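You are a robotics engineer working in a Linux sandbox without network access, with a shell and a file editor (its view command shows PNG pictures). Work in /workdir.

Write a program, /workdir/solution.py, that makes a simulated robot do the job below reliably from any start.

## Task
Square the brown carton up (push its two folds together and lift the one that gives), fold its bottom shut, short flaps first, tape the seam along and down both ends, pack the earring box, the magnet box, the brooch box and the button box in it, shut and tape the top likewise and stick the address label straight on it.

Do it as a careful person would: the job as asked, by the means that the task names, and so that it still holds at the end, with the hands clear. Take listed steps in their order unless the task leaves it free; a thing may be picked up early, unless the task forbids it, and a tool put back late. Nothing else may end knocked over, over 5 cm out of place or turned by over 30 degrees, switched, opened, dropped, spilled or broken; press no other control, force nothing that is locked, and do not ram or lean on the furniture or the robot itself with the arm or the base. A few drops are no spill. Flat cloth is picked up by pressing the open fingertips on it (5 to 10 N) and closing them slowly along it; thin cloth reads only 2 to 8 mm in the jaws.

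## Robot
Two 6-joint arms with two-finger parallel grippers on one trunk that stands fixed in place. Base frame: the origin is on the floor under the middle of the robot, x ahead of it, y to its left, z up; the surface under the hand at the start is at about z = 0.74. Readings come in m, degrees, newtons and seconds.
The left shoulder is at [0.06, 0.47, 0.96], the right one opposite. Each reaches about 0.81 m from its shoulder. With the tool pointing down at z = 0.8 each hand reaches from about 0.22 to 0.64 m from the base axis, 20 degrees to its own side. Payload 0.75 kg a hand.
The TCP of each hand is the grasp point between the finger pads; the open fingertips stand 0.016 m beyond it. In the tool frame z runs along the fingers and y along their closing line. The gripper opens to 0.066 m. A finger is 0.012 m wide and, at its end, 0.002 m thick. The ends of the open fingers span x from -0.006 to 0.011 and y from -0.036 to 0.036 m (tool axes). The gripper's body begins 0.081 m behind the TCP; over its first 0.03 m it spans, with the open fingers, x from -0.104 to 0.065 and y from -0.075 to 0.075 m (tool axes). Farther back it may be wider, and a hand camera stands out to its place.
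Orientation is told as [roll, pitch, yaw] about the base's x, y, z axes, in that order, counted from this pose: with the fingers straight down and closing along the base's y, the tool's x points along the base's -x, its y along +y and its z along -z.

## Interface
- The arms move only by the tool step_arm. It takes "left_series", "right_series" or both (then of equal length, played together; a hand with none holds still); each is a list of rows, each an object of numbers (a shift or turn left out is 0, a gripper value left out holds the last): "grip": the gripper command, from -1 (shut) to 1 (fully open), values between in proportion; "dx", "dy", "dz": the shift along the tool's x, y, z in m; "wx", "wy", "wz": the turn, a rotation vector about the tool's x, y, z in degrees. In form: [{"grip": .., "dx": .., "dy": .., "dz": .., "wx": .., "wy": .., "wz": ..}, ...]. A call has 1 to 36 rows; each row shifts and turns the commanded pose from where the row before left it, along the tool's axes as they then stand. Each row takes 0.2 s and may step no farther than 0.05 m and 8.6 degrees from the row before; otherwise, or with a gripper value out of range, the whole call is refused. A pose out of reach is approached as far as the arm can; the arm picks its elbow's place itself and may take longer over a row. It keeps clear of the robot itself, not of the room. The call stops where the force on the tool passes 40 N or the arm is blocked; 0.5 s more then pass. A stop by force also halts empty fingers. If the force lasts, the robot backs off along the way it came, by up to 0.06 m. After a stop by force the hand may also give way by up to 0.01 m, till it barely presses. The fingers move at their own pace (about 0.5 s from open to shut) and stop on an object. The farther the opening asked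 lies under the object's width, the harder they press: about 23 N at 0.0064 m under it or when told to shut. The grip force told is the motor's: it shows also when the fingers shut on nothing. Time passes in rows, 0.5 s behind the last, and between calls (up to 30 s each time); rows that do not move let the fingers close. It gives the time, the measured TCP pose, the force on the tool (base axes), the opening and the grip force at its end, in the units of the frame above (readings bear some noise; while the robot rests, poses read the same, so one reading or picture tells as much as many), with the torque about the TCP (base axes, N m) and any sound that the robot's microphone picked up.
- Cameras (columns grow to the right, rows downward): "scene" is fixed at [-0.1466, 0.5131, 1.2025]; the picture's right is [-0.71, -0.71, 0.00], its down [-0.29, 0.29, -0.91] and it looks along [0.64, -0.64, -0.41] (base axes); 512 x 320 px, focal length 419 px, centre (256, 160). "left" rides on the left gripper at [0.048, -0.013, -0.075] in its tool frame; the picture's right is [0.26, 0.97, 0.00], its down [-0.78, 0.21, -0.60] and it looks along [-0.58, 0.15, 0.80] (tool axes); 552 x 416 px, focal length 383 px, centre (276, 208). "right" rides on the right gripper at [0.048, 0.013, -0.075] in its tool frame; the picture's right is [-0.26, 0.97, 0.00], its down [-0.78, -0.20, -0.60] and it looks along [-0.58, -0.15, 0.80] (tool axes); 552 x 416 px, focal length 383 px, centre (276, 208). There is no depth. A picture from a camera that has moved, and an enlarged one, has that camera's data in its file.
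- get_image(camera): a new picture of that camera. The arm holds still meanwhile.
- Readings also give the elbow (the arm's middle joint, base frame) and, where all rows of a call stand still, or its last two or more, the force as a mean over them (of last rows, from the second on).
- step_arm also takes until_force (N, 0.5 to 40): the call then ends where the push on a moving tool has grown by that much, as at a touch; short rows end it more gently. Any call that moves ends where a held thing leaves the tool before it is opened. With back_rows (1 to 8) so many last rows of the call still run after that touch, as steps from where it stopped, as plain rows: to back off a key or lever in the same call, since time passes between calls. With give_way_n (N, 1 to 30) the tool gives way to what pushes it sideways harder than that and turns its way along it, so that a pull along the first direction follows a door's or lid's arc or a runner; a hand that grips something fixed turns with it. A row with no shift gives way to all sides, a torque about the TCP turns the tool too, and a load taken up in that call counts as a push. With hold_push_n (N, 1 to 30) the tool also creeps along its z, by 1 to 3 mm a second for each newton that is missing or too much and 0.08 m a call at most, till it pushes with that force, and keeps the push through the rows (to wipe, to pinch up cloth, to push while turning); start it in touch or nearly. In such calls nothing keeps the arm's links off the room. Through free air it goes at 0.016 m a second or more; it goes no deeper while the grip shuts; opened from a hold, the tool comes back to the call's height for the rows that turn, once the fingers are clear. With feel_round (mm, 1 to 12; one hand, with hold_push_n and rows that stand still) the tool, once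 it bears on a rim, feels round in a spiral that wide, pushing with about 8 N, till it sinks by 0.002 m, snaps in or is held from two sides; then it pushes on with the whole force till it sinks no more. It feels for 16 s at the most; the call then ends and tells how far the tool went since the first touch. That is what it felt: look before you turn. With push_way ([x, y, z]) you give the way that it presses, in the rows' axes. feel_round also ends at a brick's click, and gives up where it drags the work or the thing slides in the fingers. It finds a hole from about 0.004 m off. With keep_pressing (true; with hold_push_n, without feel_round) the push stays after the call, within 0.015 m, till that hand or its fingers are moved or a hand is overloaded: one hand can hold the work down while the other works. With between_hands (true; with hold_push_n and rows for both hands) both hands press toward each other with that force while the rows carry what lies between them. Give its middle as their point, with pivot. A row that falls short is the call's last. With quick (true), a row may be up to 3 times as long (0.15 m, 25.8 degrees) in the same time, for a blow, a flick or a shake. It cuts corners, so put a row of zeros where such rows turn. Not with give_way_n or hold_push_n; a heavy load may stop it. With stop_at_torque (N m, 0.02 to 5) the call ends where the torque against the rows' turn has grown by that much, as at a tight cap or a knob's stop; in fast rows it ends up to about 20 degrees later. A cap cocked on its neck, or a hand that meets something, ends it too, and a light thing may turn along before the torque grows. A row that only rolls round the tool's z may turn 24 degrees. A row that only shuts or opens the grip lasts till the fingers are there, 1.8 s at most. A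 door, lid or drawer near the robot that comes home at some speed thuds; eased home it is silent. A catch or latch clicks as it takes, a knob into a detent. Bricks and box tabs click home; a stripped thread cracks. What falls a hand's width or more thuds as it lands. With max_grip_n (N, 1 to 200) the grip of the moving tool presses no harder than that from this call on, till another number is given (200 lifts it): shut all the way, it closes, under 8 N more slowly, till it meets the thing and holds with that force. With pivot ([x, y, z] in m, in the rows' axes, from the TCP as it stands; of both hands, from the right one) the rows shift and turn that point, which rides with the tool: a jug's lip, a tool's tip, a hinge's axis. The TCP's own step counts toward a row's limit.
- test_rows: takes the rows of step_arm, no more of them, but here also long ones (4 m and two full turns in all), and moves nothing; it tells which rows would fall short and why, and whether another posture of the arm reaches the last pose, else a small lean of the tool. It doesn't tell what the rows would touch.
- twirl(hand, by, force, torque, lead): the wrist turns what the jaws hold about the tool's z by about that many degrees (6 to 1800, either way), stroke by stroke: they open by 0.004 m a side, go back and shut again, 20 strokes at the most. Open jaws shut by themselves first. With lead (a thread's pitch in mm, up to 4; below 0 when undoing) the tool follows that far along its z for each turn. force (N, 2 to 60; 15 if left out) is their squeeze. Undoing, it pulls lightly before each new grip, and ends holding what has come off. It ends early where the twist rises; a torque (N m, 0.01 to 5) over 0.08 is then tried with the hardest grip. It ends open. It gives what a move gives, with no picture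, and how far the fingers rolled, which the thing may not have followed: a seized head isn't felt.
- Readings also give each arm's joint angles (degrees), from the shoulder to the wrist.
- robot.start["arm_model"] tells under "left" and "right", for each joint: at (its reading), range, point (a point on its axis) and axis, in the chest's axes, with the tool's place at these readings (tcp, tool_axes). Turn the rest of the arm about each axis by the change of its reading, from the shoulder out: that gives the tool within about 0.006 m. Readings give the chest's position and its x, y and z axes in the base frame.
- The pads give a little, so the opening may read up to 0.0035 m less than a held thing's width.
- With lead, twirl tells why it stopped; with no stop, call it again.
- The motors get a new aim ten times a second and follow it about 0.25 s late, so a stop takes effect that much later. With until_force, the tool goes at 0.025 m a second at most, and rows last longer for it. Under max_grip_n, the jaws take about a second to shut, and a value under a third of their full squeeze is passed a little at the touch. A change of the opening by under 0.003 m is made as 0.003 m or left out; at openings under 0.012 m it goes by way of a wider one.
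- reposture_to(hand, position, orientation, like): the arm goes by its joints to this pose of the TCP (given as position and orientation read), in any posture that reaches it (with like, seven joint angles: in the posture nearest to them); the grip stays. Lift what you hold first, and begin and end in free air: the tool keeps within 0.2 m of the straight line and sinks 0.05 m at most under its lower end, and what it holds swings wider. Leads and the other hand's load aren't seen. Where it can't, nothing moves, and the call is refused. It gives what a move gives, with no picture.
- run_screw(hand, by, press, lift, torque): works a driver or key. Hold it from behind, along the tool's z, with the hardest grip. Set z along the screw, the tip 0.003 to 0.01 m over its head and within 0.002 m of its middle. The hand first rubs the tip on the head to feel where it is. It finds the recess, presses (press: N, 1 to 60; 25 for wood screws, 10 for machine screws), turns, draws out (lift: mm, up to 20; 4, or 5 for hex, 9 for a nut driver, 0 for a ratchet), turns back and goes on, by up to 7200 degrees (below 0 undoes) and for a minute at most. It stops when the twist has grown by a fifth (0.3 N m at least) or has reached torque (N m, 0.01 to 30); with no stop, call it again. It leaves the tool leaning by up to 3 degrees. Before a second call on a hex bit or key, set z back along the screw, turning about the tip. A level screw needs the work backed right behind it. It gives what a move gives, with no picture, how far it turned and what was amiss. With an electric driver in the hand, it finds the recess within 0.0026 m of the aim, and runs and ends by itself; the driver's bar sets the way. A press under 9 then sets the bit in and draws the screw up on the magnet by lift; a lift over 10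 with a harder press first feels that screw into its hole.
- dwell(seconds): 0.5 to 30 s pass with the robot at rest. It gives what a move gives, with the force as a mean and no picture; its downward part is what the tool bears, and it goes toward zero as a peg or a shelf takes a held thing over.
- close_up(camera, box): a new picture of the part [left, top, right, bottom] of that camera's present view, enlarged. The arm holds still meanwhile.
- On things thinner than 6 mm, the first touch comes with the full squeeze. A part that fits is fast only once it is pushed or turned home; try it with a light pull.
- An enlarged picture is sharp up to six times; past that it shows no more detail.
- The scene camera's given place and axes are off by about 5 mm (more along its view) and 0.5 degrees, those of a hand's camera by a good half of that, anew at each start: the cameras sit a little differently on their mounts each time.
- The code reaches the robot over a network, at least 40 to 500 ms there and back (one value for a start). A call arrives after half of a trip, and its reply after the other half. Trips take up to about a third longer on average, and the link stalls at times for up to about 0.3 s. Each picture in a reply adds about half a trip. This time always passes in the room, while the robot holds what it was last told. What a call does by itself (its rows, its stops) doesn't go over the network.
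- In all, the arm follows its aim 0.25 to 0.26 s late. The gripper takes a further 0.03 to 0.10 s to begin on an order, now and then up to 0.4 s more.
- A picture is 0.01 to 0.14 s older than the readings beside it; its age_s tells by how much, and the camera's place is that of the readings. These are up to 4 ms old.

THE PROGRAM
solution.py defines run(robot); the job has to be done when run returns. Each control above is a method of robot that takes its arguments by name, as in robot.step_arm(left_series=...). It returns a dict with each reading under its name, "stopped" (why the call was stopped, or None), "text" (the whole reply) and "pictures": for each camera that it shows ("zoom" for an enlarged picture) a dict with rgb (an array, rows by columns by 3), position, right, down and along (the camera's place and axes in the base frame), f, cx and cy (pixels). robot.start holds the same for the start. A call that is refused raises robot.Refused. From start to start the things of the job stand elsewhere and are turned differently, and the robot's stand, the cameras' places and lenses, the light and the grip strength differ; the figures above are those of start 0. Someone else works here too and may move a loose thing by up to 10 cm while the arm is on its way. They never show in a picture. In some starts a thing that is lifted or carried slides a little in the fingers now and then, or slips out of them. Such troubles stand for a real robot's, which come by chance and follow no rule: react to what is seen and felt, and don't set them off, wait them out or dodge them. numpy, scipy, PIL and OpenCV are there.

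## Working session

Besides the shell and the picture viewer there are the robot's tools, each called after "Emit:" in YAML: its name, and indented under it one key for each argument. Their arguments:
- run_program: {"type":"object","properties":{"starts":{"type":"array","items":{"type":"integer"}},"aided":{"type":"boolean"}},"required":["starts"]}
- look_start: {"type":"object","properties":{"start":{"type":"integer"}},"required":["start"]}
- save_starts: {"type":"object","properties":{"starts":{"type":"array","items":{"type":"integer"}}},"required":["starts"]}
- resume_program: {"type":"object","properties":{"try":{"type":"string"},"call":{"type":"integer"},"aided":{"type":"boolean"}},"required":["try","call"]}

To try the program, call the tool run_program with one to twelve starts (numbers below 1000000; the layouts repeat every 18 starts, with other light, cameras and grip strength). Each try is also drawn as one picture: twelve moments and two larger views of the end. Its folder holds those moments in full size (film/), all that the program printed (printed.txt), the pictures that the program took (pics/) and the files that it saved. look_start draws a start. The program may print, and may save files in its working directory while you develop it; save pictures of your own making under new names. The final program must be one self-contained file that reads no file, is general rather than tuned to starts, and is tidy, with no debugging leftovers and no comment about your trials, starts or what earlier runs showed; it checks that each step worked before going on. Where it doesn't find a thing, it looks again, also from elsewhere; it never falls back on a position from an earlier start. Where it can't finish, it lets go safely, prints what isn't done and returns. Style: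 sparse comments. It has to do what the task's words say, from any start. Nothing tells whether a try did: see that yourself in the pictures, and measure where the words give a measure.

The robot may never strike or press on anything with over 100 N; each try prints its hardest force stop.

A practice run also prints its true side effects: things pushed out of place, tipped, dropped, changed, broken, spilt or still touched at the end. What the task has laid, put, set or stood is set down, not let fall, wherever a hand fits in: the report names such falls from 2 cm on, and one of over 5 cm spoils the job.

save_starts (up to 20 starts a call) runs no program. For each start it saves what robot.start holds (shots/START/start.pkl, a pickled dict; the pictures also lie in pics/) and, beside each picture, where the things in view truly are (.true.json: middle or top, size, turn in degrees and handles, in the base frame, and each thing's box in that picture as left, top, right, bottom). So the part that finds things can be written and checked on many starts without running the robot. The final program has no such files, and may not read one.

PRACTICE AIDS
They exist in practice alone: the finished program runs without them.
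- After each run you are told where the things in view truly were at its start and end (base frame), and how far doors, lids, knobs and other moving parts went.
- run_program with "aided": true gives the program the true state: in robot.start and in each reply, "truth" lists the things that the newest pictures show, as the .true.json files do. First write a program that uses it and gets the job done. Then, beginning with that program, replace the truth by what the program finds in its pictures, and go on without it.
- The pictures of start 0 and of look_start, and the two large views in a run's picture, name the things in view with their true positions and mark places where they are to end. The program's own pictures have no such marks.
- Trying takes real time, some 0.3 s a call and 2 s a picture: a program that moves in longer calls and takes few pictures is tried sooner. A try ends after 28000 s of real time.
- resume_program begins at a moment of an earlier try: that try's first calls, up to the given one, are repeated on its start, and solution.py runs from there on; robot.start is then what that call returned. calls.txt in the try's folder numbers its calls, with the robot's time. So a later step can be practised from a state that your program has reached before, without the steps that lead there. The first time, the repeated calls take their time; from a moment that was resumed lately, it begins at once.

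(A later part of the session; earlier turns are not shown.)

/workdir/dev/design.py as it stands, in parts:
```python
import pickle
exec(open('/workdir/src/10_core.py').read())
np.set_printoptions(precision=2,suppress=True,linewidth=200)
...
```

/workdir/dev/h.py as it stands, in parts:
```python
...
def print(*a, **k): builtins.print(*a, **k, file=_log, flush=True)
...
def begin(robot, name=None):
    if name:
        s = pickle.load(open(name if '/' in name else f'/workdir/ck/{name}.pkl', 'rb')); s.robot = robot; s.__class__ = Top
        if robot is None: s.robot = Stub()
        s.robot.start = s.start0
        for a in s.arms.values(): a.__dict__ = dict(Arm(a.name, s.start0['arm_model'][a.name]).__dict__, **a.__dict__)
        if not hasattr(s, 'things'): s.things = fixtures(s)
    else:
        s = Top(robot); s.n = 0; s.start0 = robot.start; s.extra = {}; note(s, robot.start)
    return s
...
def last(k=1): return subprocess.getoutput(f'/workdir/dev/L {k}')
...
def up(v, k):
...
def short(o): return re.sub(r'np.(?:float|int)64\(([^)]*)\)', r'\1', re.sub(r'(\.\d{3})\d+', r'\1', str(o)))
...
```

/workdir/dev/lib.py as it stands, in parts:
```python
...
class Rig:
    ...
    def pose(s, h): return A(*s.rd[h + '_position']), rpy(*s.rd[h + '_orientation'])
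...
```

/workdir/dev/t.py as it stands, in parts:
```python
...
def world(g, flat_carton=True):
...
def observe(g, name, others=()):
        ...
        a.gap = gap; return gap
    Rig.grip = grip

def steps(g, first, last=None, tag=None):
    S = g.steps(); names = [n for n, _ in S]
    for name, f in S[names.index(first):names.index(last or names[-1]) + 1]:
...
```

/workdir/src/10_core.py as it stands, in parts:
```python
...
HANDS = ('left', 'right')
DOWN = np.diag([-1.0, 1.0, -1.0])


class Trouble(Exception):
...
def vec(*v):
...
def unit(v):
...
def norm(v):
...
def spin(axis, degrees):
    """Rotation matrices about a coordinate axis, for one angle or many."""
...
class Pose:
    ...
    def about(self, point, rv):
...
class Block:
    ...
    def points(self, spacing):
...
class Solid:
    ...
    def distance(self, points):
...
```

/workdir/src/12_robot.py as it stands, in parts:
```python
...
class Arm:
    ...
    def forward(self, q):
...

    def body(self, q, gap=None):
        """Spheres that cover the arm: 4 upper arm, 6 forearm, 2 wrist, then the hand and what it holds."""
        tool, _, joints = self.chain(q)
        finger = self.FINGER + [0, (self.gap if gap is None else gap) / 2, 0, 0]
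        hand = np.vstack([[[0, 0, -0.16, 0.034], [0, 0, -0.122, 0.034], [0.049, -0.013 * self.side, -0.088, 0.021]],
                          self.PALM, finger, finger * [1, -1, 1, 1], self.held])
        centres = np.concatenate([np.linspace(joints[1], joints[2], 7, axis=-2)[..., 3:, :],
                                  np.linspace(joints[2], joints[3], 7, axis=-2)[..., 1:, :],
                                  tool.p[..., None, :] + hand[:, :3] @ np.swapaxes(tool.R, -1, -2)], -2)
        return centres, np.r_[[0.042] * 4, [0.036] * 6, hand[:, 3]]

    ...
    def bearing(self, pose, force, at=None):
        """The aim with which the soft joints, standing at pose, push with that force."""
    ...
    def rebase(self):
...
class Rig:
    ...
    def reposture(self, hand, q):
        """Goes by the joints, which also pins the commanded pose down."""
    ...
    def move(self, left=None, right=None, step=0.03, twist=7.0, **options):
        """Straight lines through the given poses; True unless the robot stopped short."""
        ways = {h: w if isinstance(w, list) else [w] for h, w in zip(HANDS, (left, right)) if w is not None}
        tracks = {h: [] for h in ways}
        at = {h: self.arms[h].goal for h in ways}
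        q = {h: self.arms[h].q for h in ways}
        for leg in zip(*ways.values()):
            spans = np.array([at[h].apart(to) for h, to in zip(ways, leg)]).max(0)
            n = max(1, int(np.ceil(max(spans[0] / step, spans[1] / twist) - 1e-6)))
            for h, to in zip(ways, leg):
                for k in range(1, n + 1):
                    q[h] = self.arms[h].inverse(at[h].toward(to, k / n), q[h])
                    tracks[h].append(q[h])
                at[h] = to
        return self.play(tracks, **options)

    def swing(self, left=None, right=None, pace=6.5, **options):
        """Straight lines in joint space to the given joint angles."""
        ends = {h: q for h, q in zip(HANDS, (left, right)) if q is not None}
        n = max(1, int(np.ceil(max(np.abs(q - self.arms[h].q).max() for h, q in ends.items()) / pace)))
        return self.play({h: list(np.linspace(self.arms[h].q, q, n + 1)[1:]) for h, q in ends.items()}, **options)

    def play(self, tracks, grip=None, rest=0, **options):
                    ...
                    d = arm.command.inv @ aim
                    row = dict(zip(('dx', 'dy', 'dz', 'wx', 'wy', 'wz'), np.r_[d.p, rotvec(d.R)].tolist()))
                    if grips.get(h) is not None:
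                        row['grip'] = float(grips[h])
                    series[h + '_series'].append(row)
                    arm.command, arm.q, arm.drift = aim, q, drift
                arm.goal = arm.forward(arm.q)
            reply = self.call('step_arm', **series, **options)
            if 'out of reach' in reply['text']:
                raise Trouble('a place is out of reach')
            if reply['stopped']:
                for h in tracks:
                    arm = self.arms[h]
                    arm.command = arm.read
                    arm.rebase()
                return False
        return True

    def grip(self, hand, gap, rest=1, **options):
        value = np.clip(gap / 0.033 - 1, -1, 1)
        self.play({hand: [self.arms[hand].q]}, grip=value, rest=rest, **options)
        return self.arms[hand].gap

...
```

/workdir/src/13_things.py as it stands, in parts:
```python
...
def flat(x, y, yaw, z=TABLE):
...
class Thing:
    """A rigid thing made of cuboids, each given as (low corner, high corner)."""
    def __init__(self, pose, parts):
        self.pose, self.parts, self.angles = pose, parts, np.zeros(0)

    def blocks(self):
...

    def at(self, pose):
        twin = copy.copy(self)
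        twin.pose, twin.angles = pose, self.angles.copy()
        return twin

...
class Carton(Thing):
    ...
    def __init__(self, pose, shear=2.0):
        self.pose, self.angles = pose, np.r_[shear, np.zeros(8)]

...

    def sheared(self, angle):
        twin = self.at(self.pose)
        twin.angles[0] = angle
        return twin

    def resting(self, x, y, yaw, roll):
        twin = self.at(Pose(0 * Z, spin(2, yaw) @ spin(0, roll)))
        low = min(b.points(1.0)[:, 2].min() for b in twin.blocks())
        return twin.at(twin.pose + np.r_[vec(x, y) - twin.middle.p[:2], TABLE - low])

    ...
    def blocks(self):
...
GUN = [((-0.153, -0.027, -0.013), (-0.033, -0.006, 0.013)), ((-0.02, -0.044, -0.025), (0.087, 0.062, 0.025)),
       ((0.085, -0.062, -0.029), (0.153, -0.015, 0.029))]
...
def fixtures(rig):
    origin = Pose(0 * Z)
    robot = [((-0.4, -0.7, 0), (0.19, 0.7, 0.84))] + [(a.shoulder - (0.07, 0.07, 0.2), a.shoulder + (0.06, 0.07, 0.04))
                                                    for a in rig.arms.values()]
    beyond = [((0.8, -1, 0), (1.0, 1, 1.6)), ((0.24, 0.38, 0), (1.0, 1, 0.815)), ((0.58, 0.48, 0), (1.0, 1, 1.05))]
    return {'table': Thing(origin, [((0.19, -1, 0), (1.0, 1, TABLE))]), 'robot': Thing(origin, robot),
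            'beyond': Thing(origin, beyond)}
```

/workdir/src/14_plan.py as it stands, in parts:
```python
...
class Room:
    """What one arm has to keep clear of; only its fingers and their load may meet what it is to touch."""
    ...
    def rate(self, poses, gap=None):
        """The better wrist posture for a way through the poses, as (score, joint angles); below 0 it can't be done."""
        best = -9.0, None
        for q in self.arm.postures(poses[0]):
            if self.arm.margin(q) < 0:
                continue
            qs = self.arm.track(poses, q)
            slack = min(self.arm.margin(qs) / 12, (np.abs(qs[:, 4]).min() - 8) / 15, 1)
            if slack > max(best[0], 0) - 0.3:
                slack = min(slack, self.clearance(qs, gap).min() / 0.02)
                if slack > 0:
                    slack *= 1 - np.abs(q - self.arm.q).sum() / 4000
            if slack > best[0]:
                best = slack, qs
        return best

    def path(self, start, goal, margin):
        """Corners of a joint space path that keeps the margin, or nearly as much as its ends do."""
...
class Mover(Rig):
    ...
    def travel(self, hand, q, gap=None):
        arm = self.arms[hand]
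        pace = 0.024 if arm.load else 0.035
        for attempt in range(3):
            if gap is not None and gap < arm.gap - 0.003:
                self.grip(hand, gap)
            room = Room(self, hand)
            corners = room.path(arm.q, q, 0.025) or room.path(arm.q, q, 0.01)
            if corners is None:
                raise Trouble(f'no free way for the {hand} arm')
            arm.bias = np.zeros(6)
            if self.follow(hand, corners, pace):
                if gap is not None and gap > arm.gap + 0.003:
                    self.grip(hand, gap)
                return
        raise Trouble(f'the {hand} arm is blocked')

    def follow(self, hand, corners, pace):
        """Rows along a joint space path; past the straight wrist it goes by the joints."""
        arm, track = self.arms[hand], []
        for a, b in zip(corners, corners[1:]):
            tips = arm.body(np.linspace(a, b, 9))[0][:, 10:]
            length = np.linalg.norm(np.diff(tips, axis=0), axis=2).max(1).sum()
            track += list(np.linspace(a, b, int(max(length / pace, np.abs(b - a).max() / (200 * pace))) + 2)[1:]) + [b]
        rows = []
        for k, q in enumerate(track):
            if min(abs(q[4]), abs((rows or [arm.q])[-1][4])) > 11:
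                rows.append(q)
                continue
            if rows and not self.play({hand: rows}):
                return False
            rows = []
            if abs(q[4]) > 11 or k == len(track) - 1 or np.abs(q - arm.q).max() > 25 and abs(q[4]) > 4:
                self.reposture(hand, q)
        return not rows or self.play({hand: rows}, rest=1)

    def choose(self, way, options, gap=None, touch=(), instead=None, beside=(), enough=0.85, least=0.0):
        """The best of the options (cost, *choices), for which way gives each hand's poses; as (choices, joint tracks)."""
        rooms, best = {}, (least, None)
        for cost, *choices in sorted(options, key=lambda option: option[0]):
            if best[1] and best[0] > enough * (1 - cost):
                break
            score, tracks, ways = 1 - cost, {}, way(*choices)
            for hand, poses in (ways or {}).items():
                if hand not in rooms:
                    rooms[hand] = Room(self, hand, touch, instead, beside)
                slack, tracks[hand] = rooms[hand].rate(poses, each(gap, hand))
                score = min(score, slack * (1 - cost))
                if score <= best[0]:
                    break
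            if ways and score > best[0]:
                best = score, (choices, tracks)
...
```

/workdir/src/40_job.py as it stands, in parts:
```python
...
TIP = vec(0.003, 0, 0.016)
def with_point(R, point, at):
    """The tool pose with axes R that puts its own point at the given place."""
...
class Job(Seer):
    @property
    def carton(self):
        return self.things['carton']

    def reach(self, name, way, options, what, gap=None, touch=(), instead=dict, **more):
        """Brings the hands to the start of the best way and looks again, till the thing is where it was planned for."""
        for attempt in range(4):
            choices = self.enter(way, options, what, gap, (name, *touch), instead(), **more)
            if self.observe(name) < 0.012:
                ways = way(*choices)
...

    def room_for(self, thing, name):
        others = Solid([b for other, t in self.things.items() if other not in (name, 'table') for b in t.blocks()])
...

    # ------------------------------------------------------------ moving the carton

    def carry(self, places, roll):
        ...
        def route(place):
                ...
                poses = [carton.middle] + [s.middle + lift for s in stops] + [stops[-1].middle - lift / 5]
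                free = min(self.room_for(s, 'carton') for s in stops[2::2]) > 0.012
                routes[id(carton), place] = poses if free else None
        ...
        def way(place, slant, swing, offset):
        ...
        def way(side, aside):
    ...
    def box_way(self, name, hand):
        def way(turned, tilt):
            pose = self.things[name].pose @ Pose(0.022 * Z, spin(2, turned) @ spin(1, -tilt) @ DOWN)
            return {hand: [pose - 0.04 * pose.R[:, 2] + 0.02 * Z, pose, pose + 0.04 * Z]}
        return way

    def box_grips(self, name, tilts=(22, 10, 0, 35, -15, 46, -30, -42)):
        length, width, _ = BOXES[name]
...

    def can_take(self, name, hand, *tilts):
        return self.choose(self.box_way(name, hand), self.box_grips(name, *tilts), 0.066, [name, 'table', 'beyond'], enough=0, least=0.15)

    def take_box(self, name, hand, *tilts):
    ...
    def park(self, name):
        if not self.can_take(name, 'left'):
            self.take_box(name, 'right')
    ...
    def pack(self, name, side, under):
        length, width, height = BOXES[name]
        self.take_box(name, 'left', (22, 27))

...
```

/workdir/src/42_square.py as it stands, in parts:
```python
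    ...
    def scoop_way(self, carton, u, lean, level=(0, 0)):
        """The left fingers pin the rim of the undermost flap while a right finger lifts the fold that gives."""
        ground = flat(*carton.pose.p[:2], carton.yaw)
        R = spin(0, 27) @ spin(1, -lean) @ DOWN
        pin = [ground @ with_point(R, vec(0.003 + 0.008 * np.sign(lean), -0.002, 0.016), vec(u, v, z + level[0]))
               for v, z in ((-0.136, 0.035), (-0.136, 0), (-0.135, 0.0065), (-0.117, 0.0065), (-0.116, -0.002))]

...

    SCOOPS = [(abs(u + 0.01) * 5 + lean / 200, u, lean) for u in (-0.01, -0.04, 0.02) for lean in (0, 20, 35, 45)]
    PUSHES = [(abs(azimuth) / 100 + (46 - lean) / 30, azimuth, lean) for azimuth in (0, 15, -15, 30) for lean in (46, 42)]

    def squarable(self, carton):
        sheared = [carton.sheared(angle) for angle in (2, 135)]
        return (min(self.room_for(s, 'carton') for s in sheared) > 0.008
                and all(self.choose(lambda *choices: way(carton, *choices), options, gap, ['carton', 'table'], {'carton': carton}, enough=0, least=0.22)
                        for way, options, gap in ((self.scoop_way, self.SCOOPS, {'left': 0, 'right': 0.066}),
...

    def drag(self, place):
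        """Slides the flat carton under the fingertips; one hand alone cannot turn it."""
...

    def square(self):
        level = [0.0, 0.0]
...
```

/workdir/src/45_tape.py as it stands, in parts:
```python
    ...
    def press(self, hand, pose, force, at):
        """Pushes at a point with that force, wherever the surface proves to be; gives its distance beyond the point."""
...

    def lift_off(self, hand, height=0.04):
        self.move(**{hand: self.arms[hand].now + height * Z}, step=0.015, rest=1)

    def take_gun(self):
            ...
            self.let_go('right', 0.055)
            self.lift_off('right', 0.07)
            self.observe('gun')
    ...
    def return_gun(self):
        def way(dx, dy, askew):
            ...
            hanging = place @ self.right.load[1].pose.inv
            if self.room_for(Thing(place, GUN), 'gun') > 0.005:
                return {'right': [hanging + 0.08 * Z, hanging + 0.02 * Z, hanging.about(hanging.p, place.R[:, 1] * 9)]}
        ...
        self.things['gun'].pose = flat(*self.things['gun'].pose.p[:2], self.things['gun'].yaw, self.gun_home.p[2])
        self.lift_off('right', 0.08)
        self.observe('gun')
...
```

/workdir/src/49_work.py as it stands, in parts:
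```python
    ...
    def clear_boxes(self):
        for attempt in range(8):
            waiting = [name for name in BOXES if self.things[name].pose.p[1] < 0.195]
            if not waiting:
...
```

```bash
cd /workdir; python3 - <<'E'
p='src/14_plan.py'; s=open(p).read()
a=s.index("        rows = []\n        for k, q in enumerate(track)"); b=s.index("    def choose(")
s=s[:a]+'''        rows, crossing = [], arm.bend(arm.q) < 14
        for k, q in enumerate(track):
            if not crossing and arm.bend(q) >= 14:
                rows.append(q)
                continue
            if rows:
                self.play({hand: rows})
            rows, crossing = [], arm.bend(q) < 14
            if not crossing or k == len(track) - 1 or np.abs(q - arm.q).max() > 25 and arm.bend(q) > 5:
                self.reposture(hand, q)
        if rows:
            self.play({hand: rows}, rest=1)

'''+s[b:]
a=s.index("        for attempt in range(3):\n            if gap is not None"); b=s.index("    def follow(")
s=s[:a]+'''        if gap is not None and gap < arm.gap - 0.003:
            self.grip(hand, gap)
        room = Room(self, hand)
        corners = room.path(arm.q, q, 0.025) or room.path(arm.q, q, 0.01)
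        if corners is None:
            raise Trouble(f'no free way for the {hand} arm')
        arm.bias = np.zeros(6)
        self.follow(hand, corners, pace)
        if gap is not None and gap > arm.gap + 0.003:
            self.grip(hand, gap)

'''+s[b:]
s=s.replace("(np.abs(qs[:, 4]).min() - 8) / 15","(self.arm.bend(qs).min() - 10) / 15")
open(p,'w').write(s)
p='src/12_robot.py'; s=open(p).read()
s=s.replace("""    def body(self, q""","""    def bend(self, q):
        \"\"\"Degrees from the straight wrist, near which rows can't be followed.\"\"\"
        return np.abs(q[..., 4] - self.offset[4])

    def body(self, q""")
a=s.index("            if 'out of reach' in reply['text']:"); b=s.index("    def grip(")
s=s[:a]+'''            short = 'out of reach' in reply['text']
            if short or reply['stopped']:
                for h in tracks:
                    arm = self.arms[h]
                    arm.command = arm.read
                    arm.rebase()
                    if short:
                        self.reposture(h, arm.q)
                raise Trouble('a move stopped short: ' + (reply['stopped'] or 'out of reach'))

'''+s[b:]
s=s.replace("Straight lines through the given poses; True unless the robot stopped short.","Straight lines through the given poses.")
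s=s.replace("        return self.play(tracks, **options)","        self.play(tracks, **options)").replace("        return self.play({h: list(","        self.play({h: list(")
open(p,'w').write(s)
E
dev/go clear_0 "steps(g, 'square', 'square', 0)"; dev/dry 1 5
```

```text
== square 91
#91 slide the flat carton: [('left', 'right'), 1, 0, 50] {'l': (8, 12), 'r': (33, 37)} 0.1s
#104 lift a fold: [-0.01, 20] {'l': (9, 13), 'r': (33, 11)} 0.0s
#126 push the folds together: [0, 42] {'l': (13, 11), 'r': (36, 35)} 0.1s
dry ok
```

Emit:
resume_program:
  try: "054_start0"
  call: 91
  aided: true

```text
start 0: the program ran to its end; ended at 276 s after 74 calls; force stops 0; side effects: none; picture: runs/055_start0/film.png
truly, at the start (base frame, m): brown carton middle [0.439, -0.115, 0.742], turned -90.0 degrees; earring box middle [0.343, 0.064, 0.753], turned 35.0 degrees; brown carton inside top [0.397, -0.115, 0.818], turned -90.0 degrees; magnet box middle [0.44, 0.181, 0.755], turned -123.0 degrees; brooch box middle [0.465, 0.057, 0.752], turned 2.0 degrees; button box middle [0.318, 0.231, 0.754], turned -91.0 degrees; address label middle [0.595, 0.182, 0.815], turned -108.0 degrees; brown carton back bottom flap middle [0.353, -0.265, 0.751], turned to 0.0 degrees (shut 90.0, open 0.0); brown carton front bottom flap middle [0.353, -0.115, 0.742], turned to 0.0 degrees (shut 90.0, open 0.0); brown carton left bottom flap middle [0.357, -0.085, 0.748], turned to 0.0 degrees (shut 90.0, open 0.0); brown carton back wall middle [0.439, -0.265, 0.751], turned to 178.0 degrees (shut 90.0, open 0.0); brown carton left wall middle [0.439, -0.085, 0.748], turned to 2.0 degrees (shut 90.0, open 0.0); brown carton right bottom flap middle [0.357, -0.295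, 0.744], turned to -0.0 degrees (shut 90.0, open 0.0); brown carton back top flap middle [0.525, -0.265, 0.751], turned to 0.0 degrees (shut 90.0, open 0.0); brown carton front top flap middle [0.526, -0.115, 0.742], turned to 0.0 degrees (shut 90.0, open 0.0); brown carton left top flap middle [0.522, -0.085, 0.748], turned to 0.0 degrees (shut 90.0, open 0.0)
truly, at the end (base frame, m): brown carton middle [0.435, -0.116, 0.742], turned -82.0 degrees; brown carton inside top [0.393, -0.122, 0.818], turned -82.0 degrees; magnet box middle [0.295, 0.327, 0.755], turned -1.0 degrees; button box middle [0.318, 0.231, 0.754], turned -91.0 degrees; brown carton left wall middle [0.431, -0.086, 0.748], turned to 2.0 degrees (shut 90.0, open 0.0); brown carton back wall middle [0.455, -0.265, 0.751], turned to 178.0 degrees (shut 90.0, open 0.0); brown carton left top flap middle [0.512, -0.075, 0.748], turned to 0.4 degrees (shut 90.0, open 0.0); brown carton right bottom flap middle [0.377, -0.306, 0.744], turned to -0.0 degrees (shut 90.0, open 0.0); brown carton back bottom flap middle [0.369, -0.276, 0.751], turned to 0.0 degrees (shut 90.0, open 0.0); brown carton front top flap middle [0.52, -0.105, 0.742], turned to 0.0 degrees (shut 90.0, open 0.0); brown carton back top flap middle [0.54, -0.253, 0.751], turned to 0.0 degrees (shut 90.0, open 0.0); brown carton left bottom flap middle [0.349, -0.097, 0.748], turned to 0.0 degrees (shut 90.0, open 0.0); brown carton front bottom flap middle [0.349, -0.128, 0.742], turned to 0.0 degrees (shut 90.0, open 0.0); red tape gun middle [0.51, -0.553, 0.769], turned 10.0 degrees; carton leaflet middle [0.715, -0.162, 0.873], turned -86.0 degrees; label feeder middle [0.62, 0.174, 0.777], turned -108.0 degrees
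truly, parts that move: brown carton back bottom flap turns from 90 (shut) to 0 (open) degrees: 0 at the start, 0 to 0 on the way, 0 at the end; brown carton front bottom flap turns from 90 (shut) to 0 (open) degrees: 0 at the start, 0 to 0 on the way, 0 at the end; brown carton left bottom flap turns from 90 (shut) to 0 (open) degrees: 0 at the start, 0 to 0 on the way, 0 at the end; brown carton back wall turns from 90 (shut) to 0 (open) degrees: 178 at the start, 178 to 178 on the way, 178 at the end; brown carton left wall turns from 90 (shut) to 0 (open) degrees: 2 at the start, 2 to 2 on the way, 2 at the end; brown carton right bottom flap turns from 90 (shut) to 0 (open) degrees: -0 at the start, -0 to -0 on the way, -0 at the end; brown carton back top flap turns from 90 (shut) to 0 (open) degrees: 0 at the start, 0 to 0 on the way, 0 at the end; brown carton front top flap turns from 90 (shut) to 0 (open) degrees: 0 at the start, 0 to 0 on the way, 0 at the end
```

```bash
cd /workdir; cut -c1-200 $(dev/L)/log.txt
```

```text
== square 91
#91 slide the flat carton: [('left', 'right'), 1, 0, 50] {'l': (8, 12), 'r': (33, 37)} 0.1s
   #98 carton [ 0.439 -0.19   0.746] yaw -90.1 roll 90 ang [2 0 0 0 0 0 0 0 0] moved 0
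   #107 carton [ 0.44  -0.19   0.746] yaw -83.2 roll 90 ang [2 0 0 0 0 0 0 0 0] moved 26
#107 slide the flat carton: [('left', 'right'), 1, 0, 50] {'l': (8, 11), 'r': (33, 37)} 0.1s
   #112 carton [ 0.44  -0.19   0.746] yaw -83.2 roll 90 ang [2 0 0 0 0 0 0 0 0] moved 0
   #121 carton [ 0.443 -0.19   0.746] yaw -79.7 roll 90 ang [2 0 0 0 0 0 0 0 0] moved 31
#121 slide the flat carton: [('left', 'right'), 1, 0, 50] {'l': (8, 11), 'r': (33, 36)} 0.1s
   #126 carton [ 0.443 -0.19   0.746] yaw -79.7 roll 90 ang [2 0 0 0 0 0 0 0 0] moved 0
   #136 carton [ 0.443 -0.189  0.746] yaw -79.5 roll 90 ang [2 0 0 0 0 0 0 0 0] moved 32
#136 slide the flat carton: [('left', 'right'), 1, 0, 50] {'l': (8, 11), 'r': (32, 36)} 0.1s
   #141 carton [ 0.443 -0.189  0.746] yaw -79.5 roll 90 ang [2 0 0 0 0 0 0 0 0] moved 0
   #151 carton [ 0.443 -0.189  0.746] yaw -79.1 roll 90 ang [2 0 0 0 0 0 0 0 0] moved 32
#151 slide the flat carton: [('left', 'right'), 1, 0, 50] {'l': (8, 11), 'r': (32, 36)} 0.1s
   #156 carton [ 0.443 -0.189  0.746] yaw -79.1 roll 90 ang [2 0 0 0 0 0 0 0 0] moved 0
   #165 carton [ 0.445 -0.19   0.746] yaw -82.3 roll 90 ang [2 0 0 0 0 0 0 0 0] moved 25
TROUBLE there is no room to square the carton up
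MARK trouble call 165 055_start0
```

```bash
cd /workdir; cat > dev/lag <<'E'
#!/usr/bin/env python3
# lag ck first last [run]: where the tips went
import sys; sys.path.insert(0,'/workdir/dev')
from h import *
g=begin(None,sys.argv[1]); run='/workdir/runs/'+sys.argv[4] if len(sys.argv)>4 else last()
for r in np.loadtxt(run+'/lag.txt'):
    if int(sys.argv[2])<=r[0]<=int(sys.argv[3]):
        a=g.left if r[1]>0 else g.right; c=a.forward(r[2:8]+a.offset)@TIP; p=a.forward(r[8:14]+a.offset)@TIP
        builtins.print(int(r[0]),a.name[0],'tip',np.round(p*1000,1),'aim-tip',np.round((c-p)*1000,1),'F',np.round(r[14:17]))
E
chmod +x dev/lag; dev/lag clear_0 99 104
```

```text
99 l tip [440.4 -60.4 794.5] aim-tip [ 1.5 -3.9 11.3] F [-4.  4.  2.]
99 r tip [ 439.9 -305.1  791.6] aim-tip [4.6 2.  5.2] F [-9. -4.  1.]
100 l tip [438.5 -59.3 792.2] aim-tip [-0.3 -2.2  8.7] F [ 4. -3.  2.]
101 l tip [437.7 -59.4 754.1] aim-tip [ 0.3 -0.6 -3.4] F [-8.  8. 11.]
102 r tip [ 436.6 -306.4  753. ] aim-tip [ 0.2 -0.  -4.5] F [-1. -2. 17.]
103 l tip [452.5 -59.  754.5] aim-tip [ 1.4  1.  -4.1] F [-8.  7. 11.]
103 r tip [ 455.6 -306.   752.6] aim-tip [ 4.6  1.1 -1.5] F [-12.  -5.  11.]
104 l tip [451.2 -57.5 786.2] aim-tip [ 5.4 -5.1 33.5] F [ 11. -11.  -7.]
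104 r tip [ 455.  -305.9  790. ] aim-tip [10.5  3.3 20. ] F [-2. -0. -6.]
```

```bash
cd /workdir; cat > tmp/sq.py <<'E'
import sys, os; os.environ['DRY']='1'; os.environ['OMP_NUM_THREADS']='1'; os.environ['OPENBLAS_NUM_THREADS']='1'; sys.path.insert(0,'/workdir/dev')
from t import *
from multiprocessing import Pool
xs=np.arange(0.49,0.399,-0.015); ys=np.arange(0.0,-0.23,-0.025)
def one(n):
    g=begin(None,f'cal_{n}'); world(g)
    for b in BOXES: g.things.pop(b)
    c=g.carton; start=np.r_[c.pose.p[:2],c.yaw]; at=lambda x,y,yaw: c.at(flat(x,y,yaw)@flat(*start).inv@c.pose)
    out=[]
    for x in xs:
        row=''
        for y in ys:
            k=at(x,y,c.yaw); r=[g.room_for(k.sheared(a),'carton')>0.008 for a in (2,135)]
            ch='#' if not r[0] else '+' if not r[1] else None
            if ch is None:
                ok=[bool(g.choose(lambda *ch: way(k,*ch),o,gap,['carton','table'],{'carton':k},enough=0,least=0.22)) for way,o,gap in ((g.scoop_way,g.SCOOPS,{'left':0,'right':0.066}),(g.push_way,g.PUSHES,{'left':0,'right':0.045}))]
                ch='O' if all(ok) else 's' if not ok[0] else 'p'
            row+=ch
        out.append(row)
    return [f'{n} {c.yaw:.0f}'.ljust(len(ys))]+out
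with Pool(2) as p: R=p.map(one,range(18))
for k in (0,9):
    for i in range(len(xs)+1): builtins.print(('     ' if i==0 else f'{xs[i-1]:.3f}'),'  '.join(r[i] for r in R[k:k+9]))
E
time python3 tmp/sq.py
```

```text
      0 -90       1 -97       2 -90       3 -105      4 -113      5 -86       6 -61       7 -92       8 -100    
0.490 ##########  ##########  ####+++sss  ##########  ##########  OOOOOss###  ##########  ##########  ##########
0.475 +++OOssss#  ##########  ####++ssss  +#########  ##########  OOOOOss###  ##########  ##########  ###+++psss
0.460 +++OOOsOs#  ##########  ####++ssss  ++OOOOOOO#  ##########  OOOOOss###  ##########  ##########  ###+++OOOs
0.445 ++OOsssss#  +OOO######  ####++ssss  ++OOOOOOO#  ##+++ppOpp  OOOssss###  ##########  ##########  ###+++OOOO
0.430 ++sssssss#  +ssss#####  ####++ssss  +OOOOOOOO#  ##+++ppOOp  sssssss###  ##########  ####++ss##  ###++sssss
0.415 +sssssssss  +ssss#####  ####++ssss  +OOOOOssss  ##+++OOOOp  sssssss###  ##########  ##+++sss##  ###++sssss
0.400 ssssssssss  +ssss#####  ss+++sssss  +sssssssss  ##########  ssssssssss  ##########  ss+++sss##  ###++sssss
      9 -67       10 -89      11 -79      12 -82      13 -90      14 -85      15 -90      16 -97      17 -91    
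0.490 ##########  ##++++sss#  ##########  ##########  ##########  ##########  ++Ossss###  ##########  ##########
0.475 ##########  +++++ssss#  ##########  ##########  ##++sssss#  ##########  ++Ossss###  ##########  ##########
0.460 ##########  OO+Osssss#  ##########  ##########  ##++sssss#  ####+++s##  ++OOOOs###  +OOsss####  ##+++#####
0.445 ##########  OOOOsssss#  ##########  ######sss#  ##++sssss#  ####+++s##  +OOOsss###  +OOsss####  ##+++ssss#
0.430 ##########  sssssssss#  ssss######  ++sssssss#  ##++sssss#  ####+++s##  sssssss###  +sssss####  ##++ssss##
0.415 ##########  sssssssss#  ssss######  ++sssssss#  ##++sssss#  ####+++s##  sssssss###  ssssss####  #+++sssss#
0.400 #########s  sssssssss#  ssss######  +ssssssss#  +++ssssss#  ####++ss##  sssssss###  ssssss####  #s++sssss#
real	0m18.717s
user	0m29.376s
sys	0m0.835s
```

```bash
cd /workdir; python3 - <<'E'
p='src/42_square.py'; s=open(p).read()
s=s.replace("R = spin(0, 27) @","R = spin(0, 25) @")
s=s.replace("((-0.136, 0.035), (-0.136, 0), (-0.135, 0.0065),","((-0.131, 0.035), (-0.132, 0), (-0.131, 0.0065),")
s=s.replace("for lean in (0, 20, 35, 45)]","for lean in (0, 20, 35, 44)]")
open(p,'w').write(s)
p='src/13_things.py'; s=open(p).read()
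s=s.replace("(0.19, 0.7, 0.84)","(0.186, 0.7, 0.84)")
open(p,'w').write(s)
p='tmp/sq.py'; s=open(p).read()
a=s.index("            k=at(x,y,c.yaw)"); b=s.index("        out.append(row)")
s=s[:a]+'''            ch='.'
            for yaw in sorted(range(-115,-74,5),key=lambda a:abs(a-c.yaw)):
                if g.squarable(at(x,y,yaw)): ch='abcdefghi'[(-75-yaw)//5]; break
            row+=ch
'''+s[b:]
open(p,'w').write(s)
E
time python3 tmp/sq.py; echo "a=-75 d=-90 g=-105"
```

```text
      0 -90       1 -97       2 -90       3 -105      4 -113      5 -86       6 -61       7 -92       8 -100    
0.490 ..........  ..........  ..........  ..........  ..........  cccccfg...  ..........  ..........  ..........
0.475 ..fddeee..  ..........  ..........  ..feeeee..  ......ee..  cccccfgg..  ..ed......  ..........  ..........
0.460 ..edddeeg.  .f........  ......efg.  ..ggggggg.  ......fg..  cccccfffg.  ..ecfffg..  ..........  ......efg.
0.445 ..ddddddf.  .fff......  ......efff  bhggggggg.  ......ghh.  cccccefff.  ..bbeffg..  ..........  ......ffff
0.430 bgeefffff.  .eef......  .....fffff  bgggggggg.  ..a..ghihg  beeefffff.  aaaefffg..  ..........  .....fffff
0.415 .gggggghh.  .ggghhi...  .....ghhhh  .gggggghhh  .....hiiih  gggggghhh.  .ggggggh..  .....gh...  .....ghhhh
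0.400 .hhhhhhhhh  .hhhhhh...  .....hhhhh  .hhhhhhhhh  .....hhhhh  hhhhhhhhh.  .hhhhhhh..  .....hh...  .....hhhhh
      9 -67       10 -89      11 -79      12 -82      13 -90      14 -85      15 -90      16 -97      17 -91    
0.490 ..........  .bb..ff...  ..........  ..........  ..........  ..........  .gdeee....  ..........  ..........
0.475 ..........  cccbhee...  ..........  ..........  ....e.....  ..........  afdeee....  ..........  ..........
0.460 ..........  ddcddde...  ..........  ..dddeee..  ....efff..  ..........  bbddddi...  .ef.......  ..........
0.445 ..........  ddddddeh..  .d........  ..cddddd..  ....dffe..  ..........  cdddddhi..  gefggh....  ....feef..
0.430 ..........  eeeefffhh.  geghii....  .fefffffh.  .aafffff..  ..........  beeeffghh.  feefff....  ....ffff..
0.415 .........g  gggggghhhh  ggghhh....  .ggggghhhh  ...gghggi.  .....gg...  ggggggghhh  gggggh....  ...gggggi.
0.400 ....h.hhhh  ..hhhhhhhh  ..hhhh....  ..hhhhhhhh  ...hhhhh..  ......h...  hhhhhhhhhh  .hhhhh....  ...hhhhhhh
a=-75 d=-90 g=-105
real	1m20.451s
user	2m1.313s
sys	0m1.459s
```

```bash
cd /workdir; python3 - <<'E'
p='src/42_square.py'; s=open(p).read()
a=s.index("    def drag(self"); b=s.index("    def square(self")
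s=s[:a]+'''    def drag_way(self, start, shift, pivot=0.0, angle=0.0, lean=0.0):
        """The right fingertips drag the flat carton, as it would lie shifted by start; the left ones hold the point it turns about."""
        carton = self.carton
        ground, slope = carton.ground + start, np.sin(np.radians(carton.shear))
        stops = [ground.about(ground @ (pivot * X), Z * angle * s) + shift * s for s in np.linspace(0, 1, 7)]
        if self.room_for(*map(carton.laid, stops[::2])) < min(0.006, self.room_for(carton) - 0.001):
            return None
        tips = [stop @ with_point(spin(2, 90) @ DOWN, TIP, vec(0.19, 0, 0.007 + 0.15 * slope)) for stop in stops]
        ways = {'right': [tips[0] + 0.04 * Z] + tips}
        if angle:
            pin = with_point(spin(2, -90) @ spin(1, -lean) @ DOWN, TIP + 0.006 * X, ground @ vec(pivot, 0, 0.007 + (pivot + 0.105) * slope))
            ways['left'] = [pin + 0.04 * Z, pin]
        return ways

    def drag(self, *move):
        self.reach('carton', lambda: self.drag_way(0, *move), [(0,)], 'slide the flat carton', {'left': 0, 'right': 0.066}, ['table'])
        ways = self.drag_way(0, *move)
        beyond = {hand: self.press(hand, poses[1], -7 * Z, poses[1].p) for hand, poses in ways.items()}
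        tips = ways['right'][1:]
        self.move(right=[self.right.bearing(tip - beyond['right'] * Z, 3 * unit(tips[-1].p - tips[-2].p) - 7 * Z) for tip in tips[1:]],
                  step=0.01, twist=3, rest=2)
        self.things['carton'] = self.carton.laid(tips[-1] @ tips[0].inv @ self.carton.ground)
        self.lift_off(*ways)
        self.observe('carton')

    def lay_out(self):
        """Brings the flat carton to where both hands have room to square it up."""
        goal = None
        for attempt in range(12):
            carton = self.carton
            here = np.r_[carton.ground.p[:2], carton.yaw]
            if self.squarable(carton):
                return
            fits = lambda place, *errors: all(self.squarable(carton.laid(flat(*(place + e)))) for e in errors)
            if goal is None or not fits(goal, 0):
                places = sorted(np.array(list(product(np.arange(0.4, 0.48, 0.0075), np.arange(-0.21, 0, 0.02), range(-113, -75, 4)))),
                                key=lambda place: norm((place - here) * (1, 1, 0.002)) + 0.06 * (abs(place[2] - here[2]) > 3))
                errors = vec(0.005, 0.01, 0), vec(-0.005, -0.01, 0)
                goal = next((place for tried in (errors, [0]) for place in places if fits(place, *tried)), None)
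            if goal is None:
                break
            angle = goal[2] - here[2]
            options = [(0.6 * (1 - share) + np.hypot(dx, dy) * 3 + 0.2 * bool(dx or dy), vec(dx, dy, 0), 0, pivot, angle * share, lean)
                       for dx, dy, share, pivot, lean in product((0, -0.025, 0.025, -0.05, 0.05), (0, 0.04, 0.08), (1, 0.6, 0.3), (0.02, -0.07), (30, 46))]
            chosen = abs(angle) > 2.5 and self.choose(self.drag_way, options, 0.0, ['carton', 'table'], enough=0.4, least=0.05)
            if not chosen:
                self.drag(np.r_[(goal - here)[:2], 0])
            elif chosen[0][0].any():
                self.drag(chosen[0][0])
            else:
                self.drag(*chosen[0][1:])
        raise Trouble('there is no room to square the carton up')

'''+s[b:]
s=s.replace("ground = flat(*carton.pose.p[:2], carton.yaw)\n        R","ground = carton.ground\n        R")
s=s.replace("min(self.room_for(s, 'carton') for s in sheared) > 0.008","self.room_for(*sheared) > 0.008")
open(p,'w').write(s)
p='src/13_things.py'; s=open(p).read()
s=s.replace("""    def sheared(self""","""    @property
    def ground(self):
        \"\"\"Frame on the table under the wall that the carton lies on at first.\"\"\"
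        return flat(*self.pose.p[:2], self.yaw)

    def laid(self, ground):
        return self.at(ground @ self.ground.inv @ self.pose)

    def sheared(self""")
open(p,'w').write(s)
p='src/40_job.py'; s=open(p).read()
a=s.index("    def room_for("); b=s.index("    # ------------------------------------------------------------ moving")
s=s[:a]+'''    def room_for(self, *placings, name='carton'):
        others = Solid([b for other, t in self.things.items() if other not in (name, 'table') for b in t.blocks()])
        return others.distance(np.vstack([thing.outline() for thing in placings])).min()

'''+s[b:]
s=s.replace("min(self.room_for(s, 'carton') for s in stops[2::2]) > 0.012","self.room_for(*stops[2::2]) > 0.01")
open(p,'w').write(s)
p='src/45_tape.py'; s=open(p).read()
s=s.replace("self.room_for(Thing(place, GUN), 'gun')","self.room_for(Thing(place, GUN), name='gun')")
s=s.replace("""    def lift_off(self, hand, height=0.04):
        self.move(**{hand: self.arms[hand].now + height * Z}, step=0.015, rest=1)""","""    def lift_off(self, *hands, height=0.04):
        self.move(**{hand: self.arms[hand].now + height * Z for hand in hands}, step=0.015, rest=1)""")
s=s.replace("self.lift_off('right', 0.07)","self.lift_off('right', height=0.07)").replace("self.lift_off('right', 0.08)","self.lift_off('right', height=0.08)")
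open(p,'w').write(s)
p='src/13_things.py'; s=open(p).read()
s=s.replace("""    def at(self, pose):""","""    def outline(self):
        \"\"\"Points all over the thing; twins of the same shape share them.\"\"\"
        shape = self.angles.round().tobytes()
        if shape not in self.outlines:
            self.outlines[shape] = self.pose.inv @ np.vstack([b.points(0.035) for b in self.blocks()])
        return self.pose @ self.outlines[shape]

    def at(self, pose):""")
s=s.replace("self.pose, self.parts, self.angles = pose, parts, np.zeros(0)","self.pose, self.parts, self.angles, self.outlines = pose, parts, np.zeros(0), {}")
s=s.replace("        self.pose, self.angles = pose, np.r_[shear, np.zeros(8)]","        super().__init__(pose, None)\n        self.angles = np.r_[shear, np.zeros(8)]")
s=s.replace("low = min(b.points(1.0)[:, 2].min() for b in twin.blocks())","low = twin.corner_points()[:, 2].min()")
s=s.replace("""    def outline(self):""","""    def corner_points(self):
        return np.vstack([b.pose @ (CUBE * b.half) for b in self.blocks()])

    def outline(self):""")
open(p,'w').write(s)
p='src/10_core.py'; s=open(p).read()
s=s.replace("DOWN = np.diag([-1.0, 1.0, -1.0])","DOWN = np.diag([-1.0, 1.0, -1.0])\nCUBE = np.array(list(product((-1, 1), repeat=3)))")
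open(p,'w').write(s)
p='dev/h.py'; s=open(p).read()
s=s.replace("        if not hasattr(s, 'things'): s.things = fixtures(s)\n","        s.things = {**getattr(s, 'things', {}), **fixtures(s)}\n        for t in s.things.values(): t.outlines = {}\n")
open(p,'w').write(s)
E
timeout 570 dev/all square; grep -c slide tmp/dry_{?,??}.txt | tr '\n' ' '
```

```text
0: == square 70 ok (5s)
1: == square 46 ok (2s)
2: == square 57 ok (41s)
3: == square 61 ok (69s)
4: == square 74 ok (45s)
5: == square 55 ok (14s)
6: == square 55 rm/_rotation.pyx", line 1159, in scipy.spatial.transform._rotation.Rotation.from_matrix
    u, s, vh = gufunc(a, signature=signature)
               ~~~~~~^^^^^^^^^^^^^^^^^^^^^^^^
    raise LinAlgError("SVD did not converge")
numpy.linalg.LinAlgError: SVD did not converge
 (25s)
7: == square 63 ok (42s)
8: == square 61 ok (26s)
9: == square 73 rm/_rotation.pyx", line 1159, in scipy.spatial.transform._rotation.Rotation.from_matrix
    u, s, vh = gufunc(a, signature=signature)
               ~~~~~~^^^^^^^^^^^^^^^^^^^^^^^^
    raise LinAlgError("SVD did not converge")
numpy.linalg.LinAlgError: SVD did not converge
 (41s)
10: == clear 36 no way to pick the brooch box up (28s)
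       WHY pick the brooch box up (0.0, 180, 22) right m -13 [ 45  80  12 -18  76  56] q5 76 (19, 'robot', 0, '0/6') | m -13 [  45   80   12  162  -76 -124] q5 76 (19, 'robot', 0, '0/6')
       WHY pick the brooch box up (0.08, 0, 10) right m -12 [  38   79   12    7   97 -133] q5 97 (-5, 'carton', 27, '3/6') | m -12 [  38   79   12 -173  -97   47] q5 97 (-5, 'carton', 27, '3/6')
11: == square 56 ok (36s)
12: == square 69 ok (66s)
13: == clear 36 no way to pick the brooch box up (1s)
       WHY pick the brooch box up (0.0, 180, 22) right m -13 [ 54  80  12  14  72 -42] q5 72 (19, 'robot', 0, '0/6') | m -13 [  54   80   12 -166  -72  138] q5 72 (19, 'robot', 0, '0/6')
       WHY pick the brooch box up (0.08, 0, 10) right m -12 [ 59  74  12  -6 103 145] q5 98 (17, 'carton', 31, '3/6') | m -12 [  59   74   12  174 -103  -35] q5 98 (17, 'carton', 31, '3/6')
14: == square 65 ok (73s)
15: == square 60 ok (28s)
16: == square 55 ok (3s)
17: == square 73 rm/_rotation.pyx", line 1159, in scipy.spatial.transform._rotation.Rotation.from_matrix
    u, s, vh = gufunc(a, signature=signature)
               ~~~~~~^^^^^^^^^^^^^^^^^^^^^^^^
    raise LinAlgError("SVD did not converge")
numpy.linalg.LinAlgError: SVD did not converge
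 (5s)
tmp/dry_0.txt:0 tmp/dry_1.txt:0 tmp/dry_2.txt:2 tmp/dry_3.txt:1 tmp/dry_4.txt:1 tmp/dry_5.txt:0 tmp/dry_6.txt:5 tmp/dry_7.txt:1 tmp/dry_8.txt:0 tmp/dry_9.txt:9 tmp/dry_10.txt:0 tmp/dry_11.txt:2 tmp/dry_12.txt:4 tmp/dry_13.txt:0 tmp/dry_14.txt:2 tmp/dry_15.txt:1 tmp/dry_16.txt:1 tmp/dry_17.txt:3 m.py:28: RuntimeWarning: invalid value encountered in divide
  return np.asarray(v, float) / np.linalg.norm(v)
numpy/linalg/_linalg.py:2431: RuntimeWarning: invalid value encountered in det
  r = _umath_linalg.det(a, signature=signature)
m.py:28: RuntimeWarning: invalid value encountered in divide
  return np.asarray(v, float) / np.linalg.norm(v)
numpy/linalg/_linalg.py:2431: RuntimeWarning: invalid value encountered in det
  r = _umath_linalg.det(a, signature=signature)
```

```bash
cd /workdir; grep -v box tmp/dry_17.txt | cut -c1-170; grep -v box tmp/dry_6.txt | cut -c1-170;  grep -v box tmp/dry_9.txt | cut -c1-170
```

```text
== clear 36
== square 73
#73 slide the flat carton: [] {'r': (36, 39)} 0.0s
#80 slide the flat carton: [] {'r': (36, 39)} 0.0s
#87 slide the flat carton: [] {'r': (36, 39)} 0.0s
== clear 36
== square 55
#55 slide the flat carton: [] {'r': (31, 36), 'l': (13, 13)} 0.0s
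#70 slide the flat carton: [] {'r': (43, 46), 'l': (13, 13)} 0.0s
#81 slide the flat carton: [] {'r': (43, 50), 'l': (13, 13)} 0.0s
#92 slide the flat carton: [] {'r': (39, 42)} 0.0s
#99 slide the flat carton: [] {'r': (39, 42)} 0.0s
== clear 36
== square 73
#73 slide the flat carton: [] {'r': (35, 36), 'l': (3, 16)} 0.0s
#84 l n=8 end [ -61   65   53  135  -29 -118] margin 2 at [ -61   65   53  135  -29 -118] jump 1 q5min 29 <<<
#85 l n=3 end [ -61   67   52  133  -28 -116] margin -0 at [ -61   67   52  133  -28 -116] jump 1 q5min 28 <<<
#86 l n=1 end [ -61   67   52  133  -28 -116] margin -0 at [ -61   67   52  133  -28 -116] jump 0 q5min 28 <<<
#88 l n=3 end [ -61   62   55  137  -30 -120] margin -0 at [ -61   67   52  133  -28 -116] jump 2 q5min 28 <<<
#88 slide the flat carton: [] {'r': (35, 50)} 0.0s
#95 slide the flat carton: [] {'r': (42, 50), 'l': (5, 12)} 0.0s
#103 l n=3 end [ -55   65   56  127  -31 -105] margin 2 at [ -55   65   56  127  -31 -105] jump 1 q5min 31 <<<
#104 l n=1 end [ -55   65   56  127  -31 -105] margin 2 at [ -55   65   56  127  -31 -105] jump 0 q5min 31 <<<
#106 l n=3 end [ -55   60   58  131  -33 -109] margin 2 at [ -55   65   56  127  -31 -105] jump 2 q5min 31 <<<
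#106 slide the flat carton: [] {'r': (39, 52), 'l': (5, 12)} 0.0s
#114 l n=3 end [ -55   65   56  127  -31 -105] margin 2 at [ -55   65   56  127  -31 -105] jump 1 q5min 31 <<<
#115 l n=1 end [ -55   65   56  127  -31 -105] margin 2 at [ -55   65   56  127  -31 -105] jump 0 q5min 31 <<<
#117 l n=3 end [ -55   60   58  131  -33 -109] margin 2 at [ -55   65   56  127  -31 -105] jump 2 q5min 31 <<<
#117 slide the flat carton: [] {'r': (39, 49)} 0.0s
#124 slide the flat carton: [] {'r': (43, 49), 'l': (9, 11)} 0.0s
#135 slide the flat carton: [] {'r': (42, 51), 'l': (9, 11)} 0.0s
#146 slide the flat carton: [] {'r': (42, 52)} 0.0s
#153 slide the flat carton: [] {'r': (42, 53)} 0.0s
```

```bash
cd /workdir; python3 - <<'E'
p='src/42_square.py'; s=open(p).read()
s=s.replace("def squarable(self, carton):","def squarable(self, carton, spare):")
s=s.replace("self.room_for(*sheared) > 0.008","self.room_for(*sheared) > 0.003 + spare")
s=s.replace("enough=0, least=0.22)","enough=0, least=0.05 + 35 * spare)")
a=s.index("            if self.squarable(carton):"); b=s.index("            if goal is None:")
s=s[:a]+'''            there = goal is not None and norm((goal - here) * (1, 1, 0.003)) < 0.012
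            if self.squarable(carton, 0 if there or attempt > 5 else 0.005):
                return
            if goal is None or not self.squarable(carton.laid(flat(*goal)), 0.002):
                places = sorted(np.array(list(product(np.arange(0.4, 0.48, 0.0075), np.arange(-0.21, 0, 0.02), range(-113, -75, 4)))),
                                key=lambda place: norm((place - here) * (1, 1, 0.002)) + 0.06 * (abs(place[2] - here[2]) > 3))
                goal = next((place for spare in (0.01, 0.006, 0.002) for place in places if self.squarable(carton.laid(flat(*place)), spare)), None)
'''+s[b:]
s=s.replace("chosen = abs(angle) > 2.5 and","chosen = abs(angle) > 2 and")
s=s.replace("3 * unit(tips[-1].p - tips[-2].p)","3 * unit(tips[-1].p - tips[-2].p + 1e-9)")
open(p,'w').write(s)
p='dev/t.py'; s=open(p).read()
s=s.replace("    Rig.grip = grip\n","""    Rig.grip = grip
    def press(g, hand, pose, force, at): g.move(**{hand: pose}); return 0.0
    Job.press = press
""")
open(p,'w').write(s)
p='src/40_job.py'; s=open(p).read()
s=s.replace("""        def way(turned, tilt):
            pose = self.things[name].pose @ Pose(0.022 * Z, spin(2, turned) @ spin(1, -tilt) @ DOWN)
""","""        def way(turned, tilt, sway, off):
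            pose = self.things[name].pose @ Pose(0 * Z, spin(2, turned)) @ Pose((off, 0, 0.022), spin(0, sway) @ spin(1, -tilt) @ DOWN)
""")
a=s.index("    def box_grips("); b=s.index("    def can_take(")
s=s[:a]+'''    def box_grips(self, name, packing=False):
        length, width, _ = BOXES[name]
        ways = product(range(0, 360, 90 if length == width else 180), *(((22, 27), (0,), (0,)) if packing else
                       ((22, 10, 0, 35, -15, 46, -30, -42), (0, 13, -13), (0, length / 2 - 0.017, 0.017 - length / 2))))
        return [(abs(tilt - 22) / 200 + abs(sway) / 35 + 0.15 * bool(off), turned, tilt, sway, off) for turned, tilt, sway, off in ways]

'''+s[b:]
s=s.replace("*tilts)","packing)").replace("def can_take(self, name, hand, packing)","def can_take(self, name, hand, packing=False)").replace("def take_box(self, name, hand, packing)","def take_box(self, name, hand, packing=False)")
s=s.replace("self.take_box(name, 'left', (22, 27))","self.take_box(name, 'left', packing=True)")
s=s.replace("enough=0, least=0.15)","enough=0, least=0.1)")
s=s.replace("        if not self.can_take(name, 'left'):","        if not self.can_take(name, 'left') and self.can_take(name, 'right'):")
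open(p,'w').write(s)
p='src/49_work.py'; s=open(p).read()
s=s.replace("if self.things[name].pose.p[1] < 0.195]","if self.things[name].pose.p[1] < 0.195 or not self.can_take(name, 'left', True)]")
open(p,'w').write(s)
E
timeout 570 dev/all square; grep -c slide tmp/dry_{?,??}.txt | sed 's/tmp.dry_//;s/.txt//' | tr '\n' ' '
```

```text
0: == square 72 ok (5s)
1: == square 80 ok (28s)
2: == square 57 ok (47s)
3: == square 61 ok (79s)
4: == square 74 ok (54s)
5: == square 55 ok (15s)
6: == square 55 ok (52s)
7: == square 63 ok (49s)
8: == square 61 ok (29s)
9: == square 73 ok (40s)
10: == clear 36 no way to pick the brooch box up (23s)
       WHY pick the brooch box up (0.0, 180, 22, 0, 0) left m -13 [-46  80  12  14  72 -40] q5 72 (19, 'robot', 0, '0/6') | m -13 [ -46   80   12 -166  -72  140] q5 72 (19, 'robot', 0, '0/6')
       WHY pick the brooch box up (0.06, 0, 10, 0, 0) left m -12 [-41  79  12  -5  98 147] q5 98 (21, 'robot', 0, '0/6') | m -12 [-41  79  12 175 -98 -33] q5 98 (21, 'robot', 0, '0/6')
11: == square 64 ok (27s)
12: == square 69 ok (52s)
13: == square 54 ok (22s)
14: == square 65 ok (43s)
15: == square 60 ok (27s)
16: == square 55 ok (2s)
17: == square 73 ok (20s)
0:0 1:0 2:2 3:1 4:1 5:0 6:5 7:1 8:0 9:8 10:0 11:2 12:4 13:2 14:2 15:1 16:1 17:2 
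```

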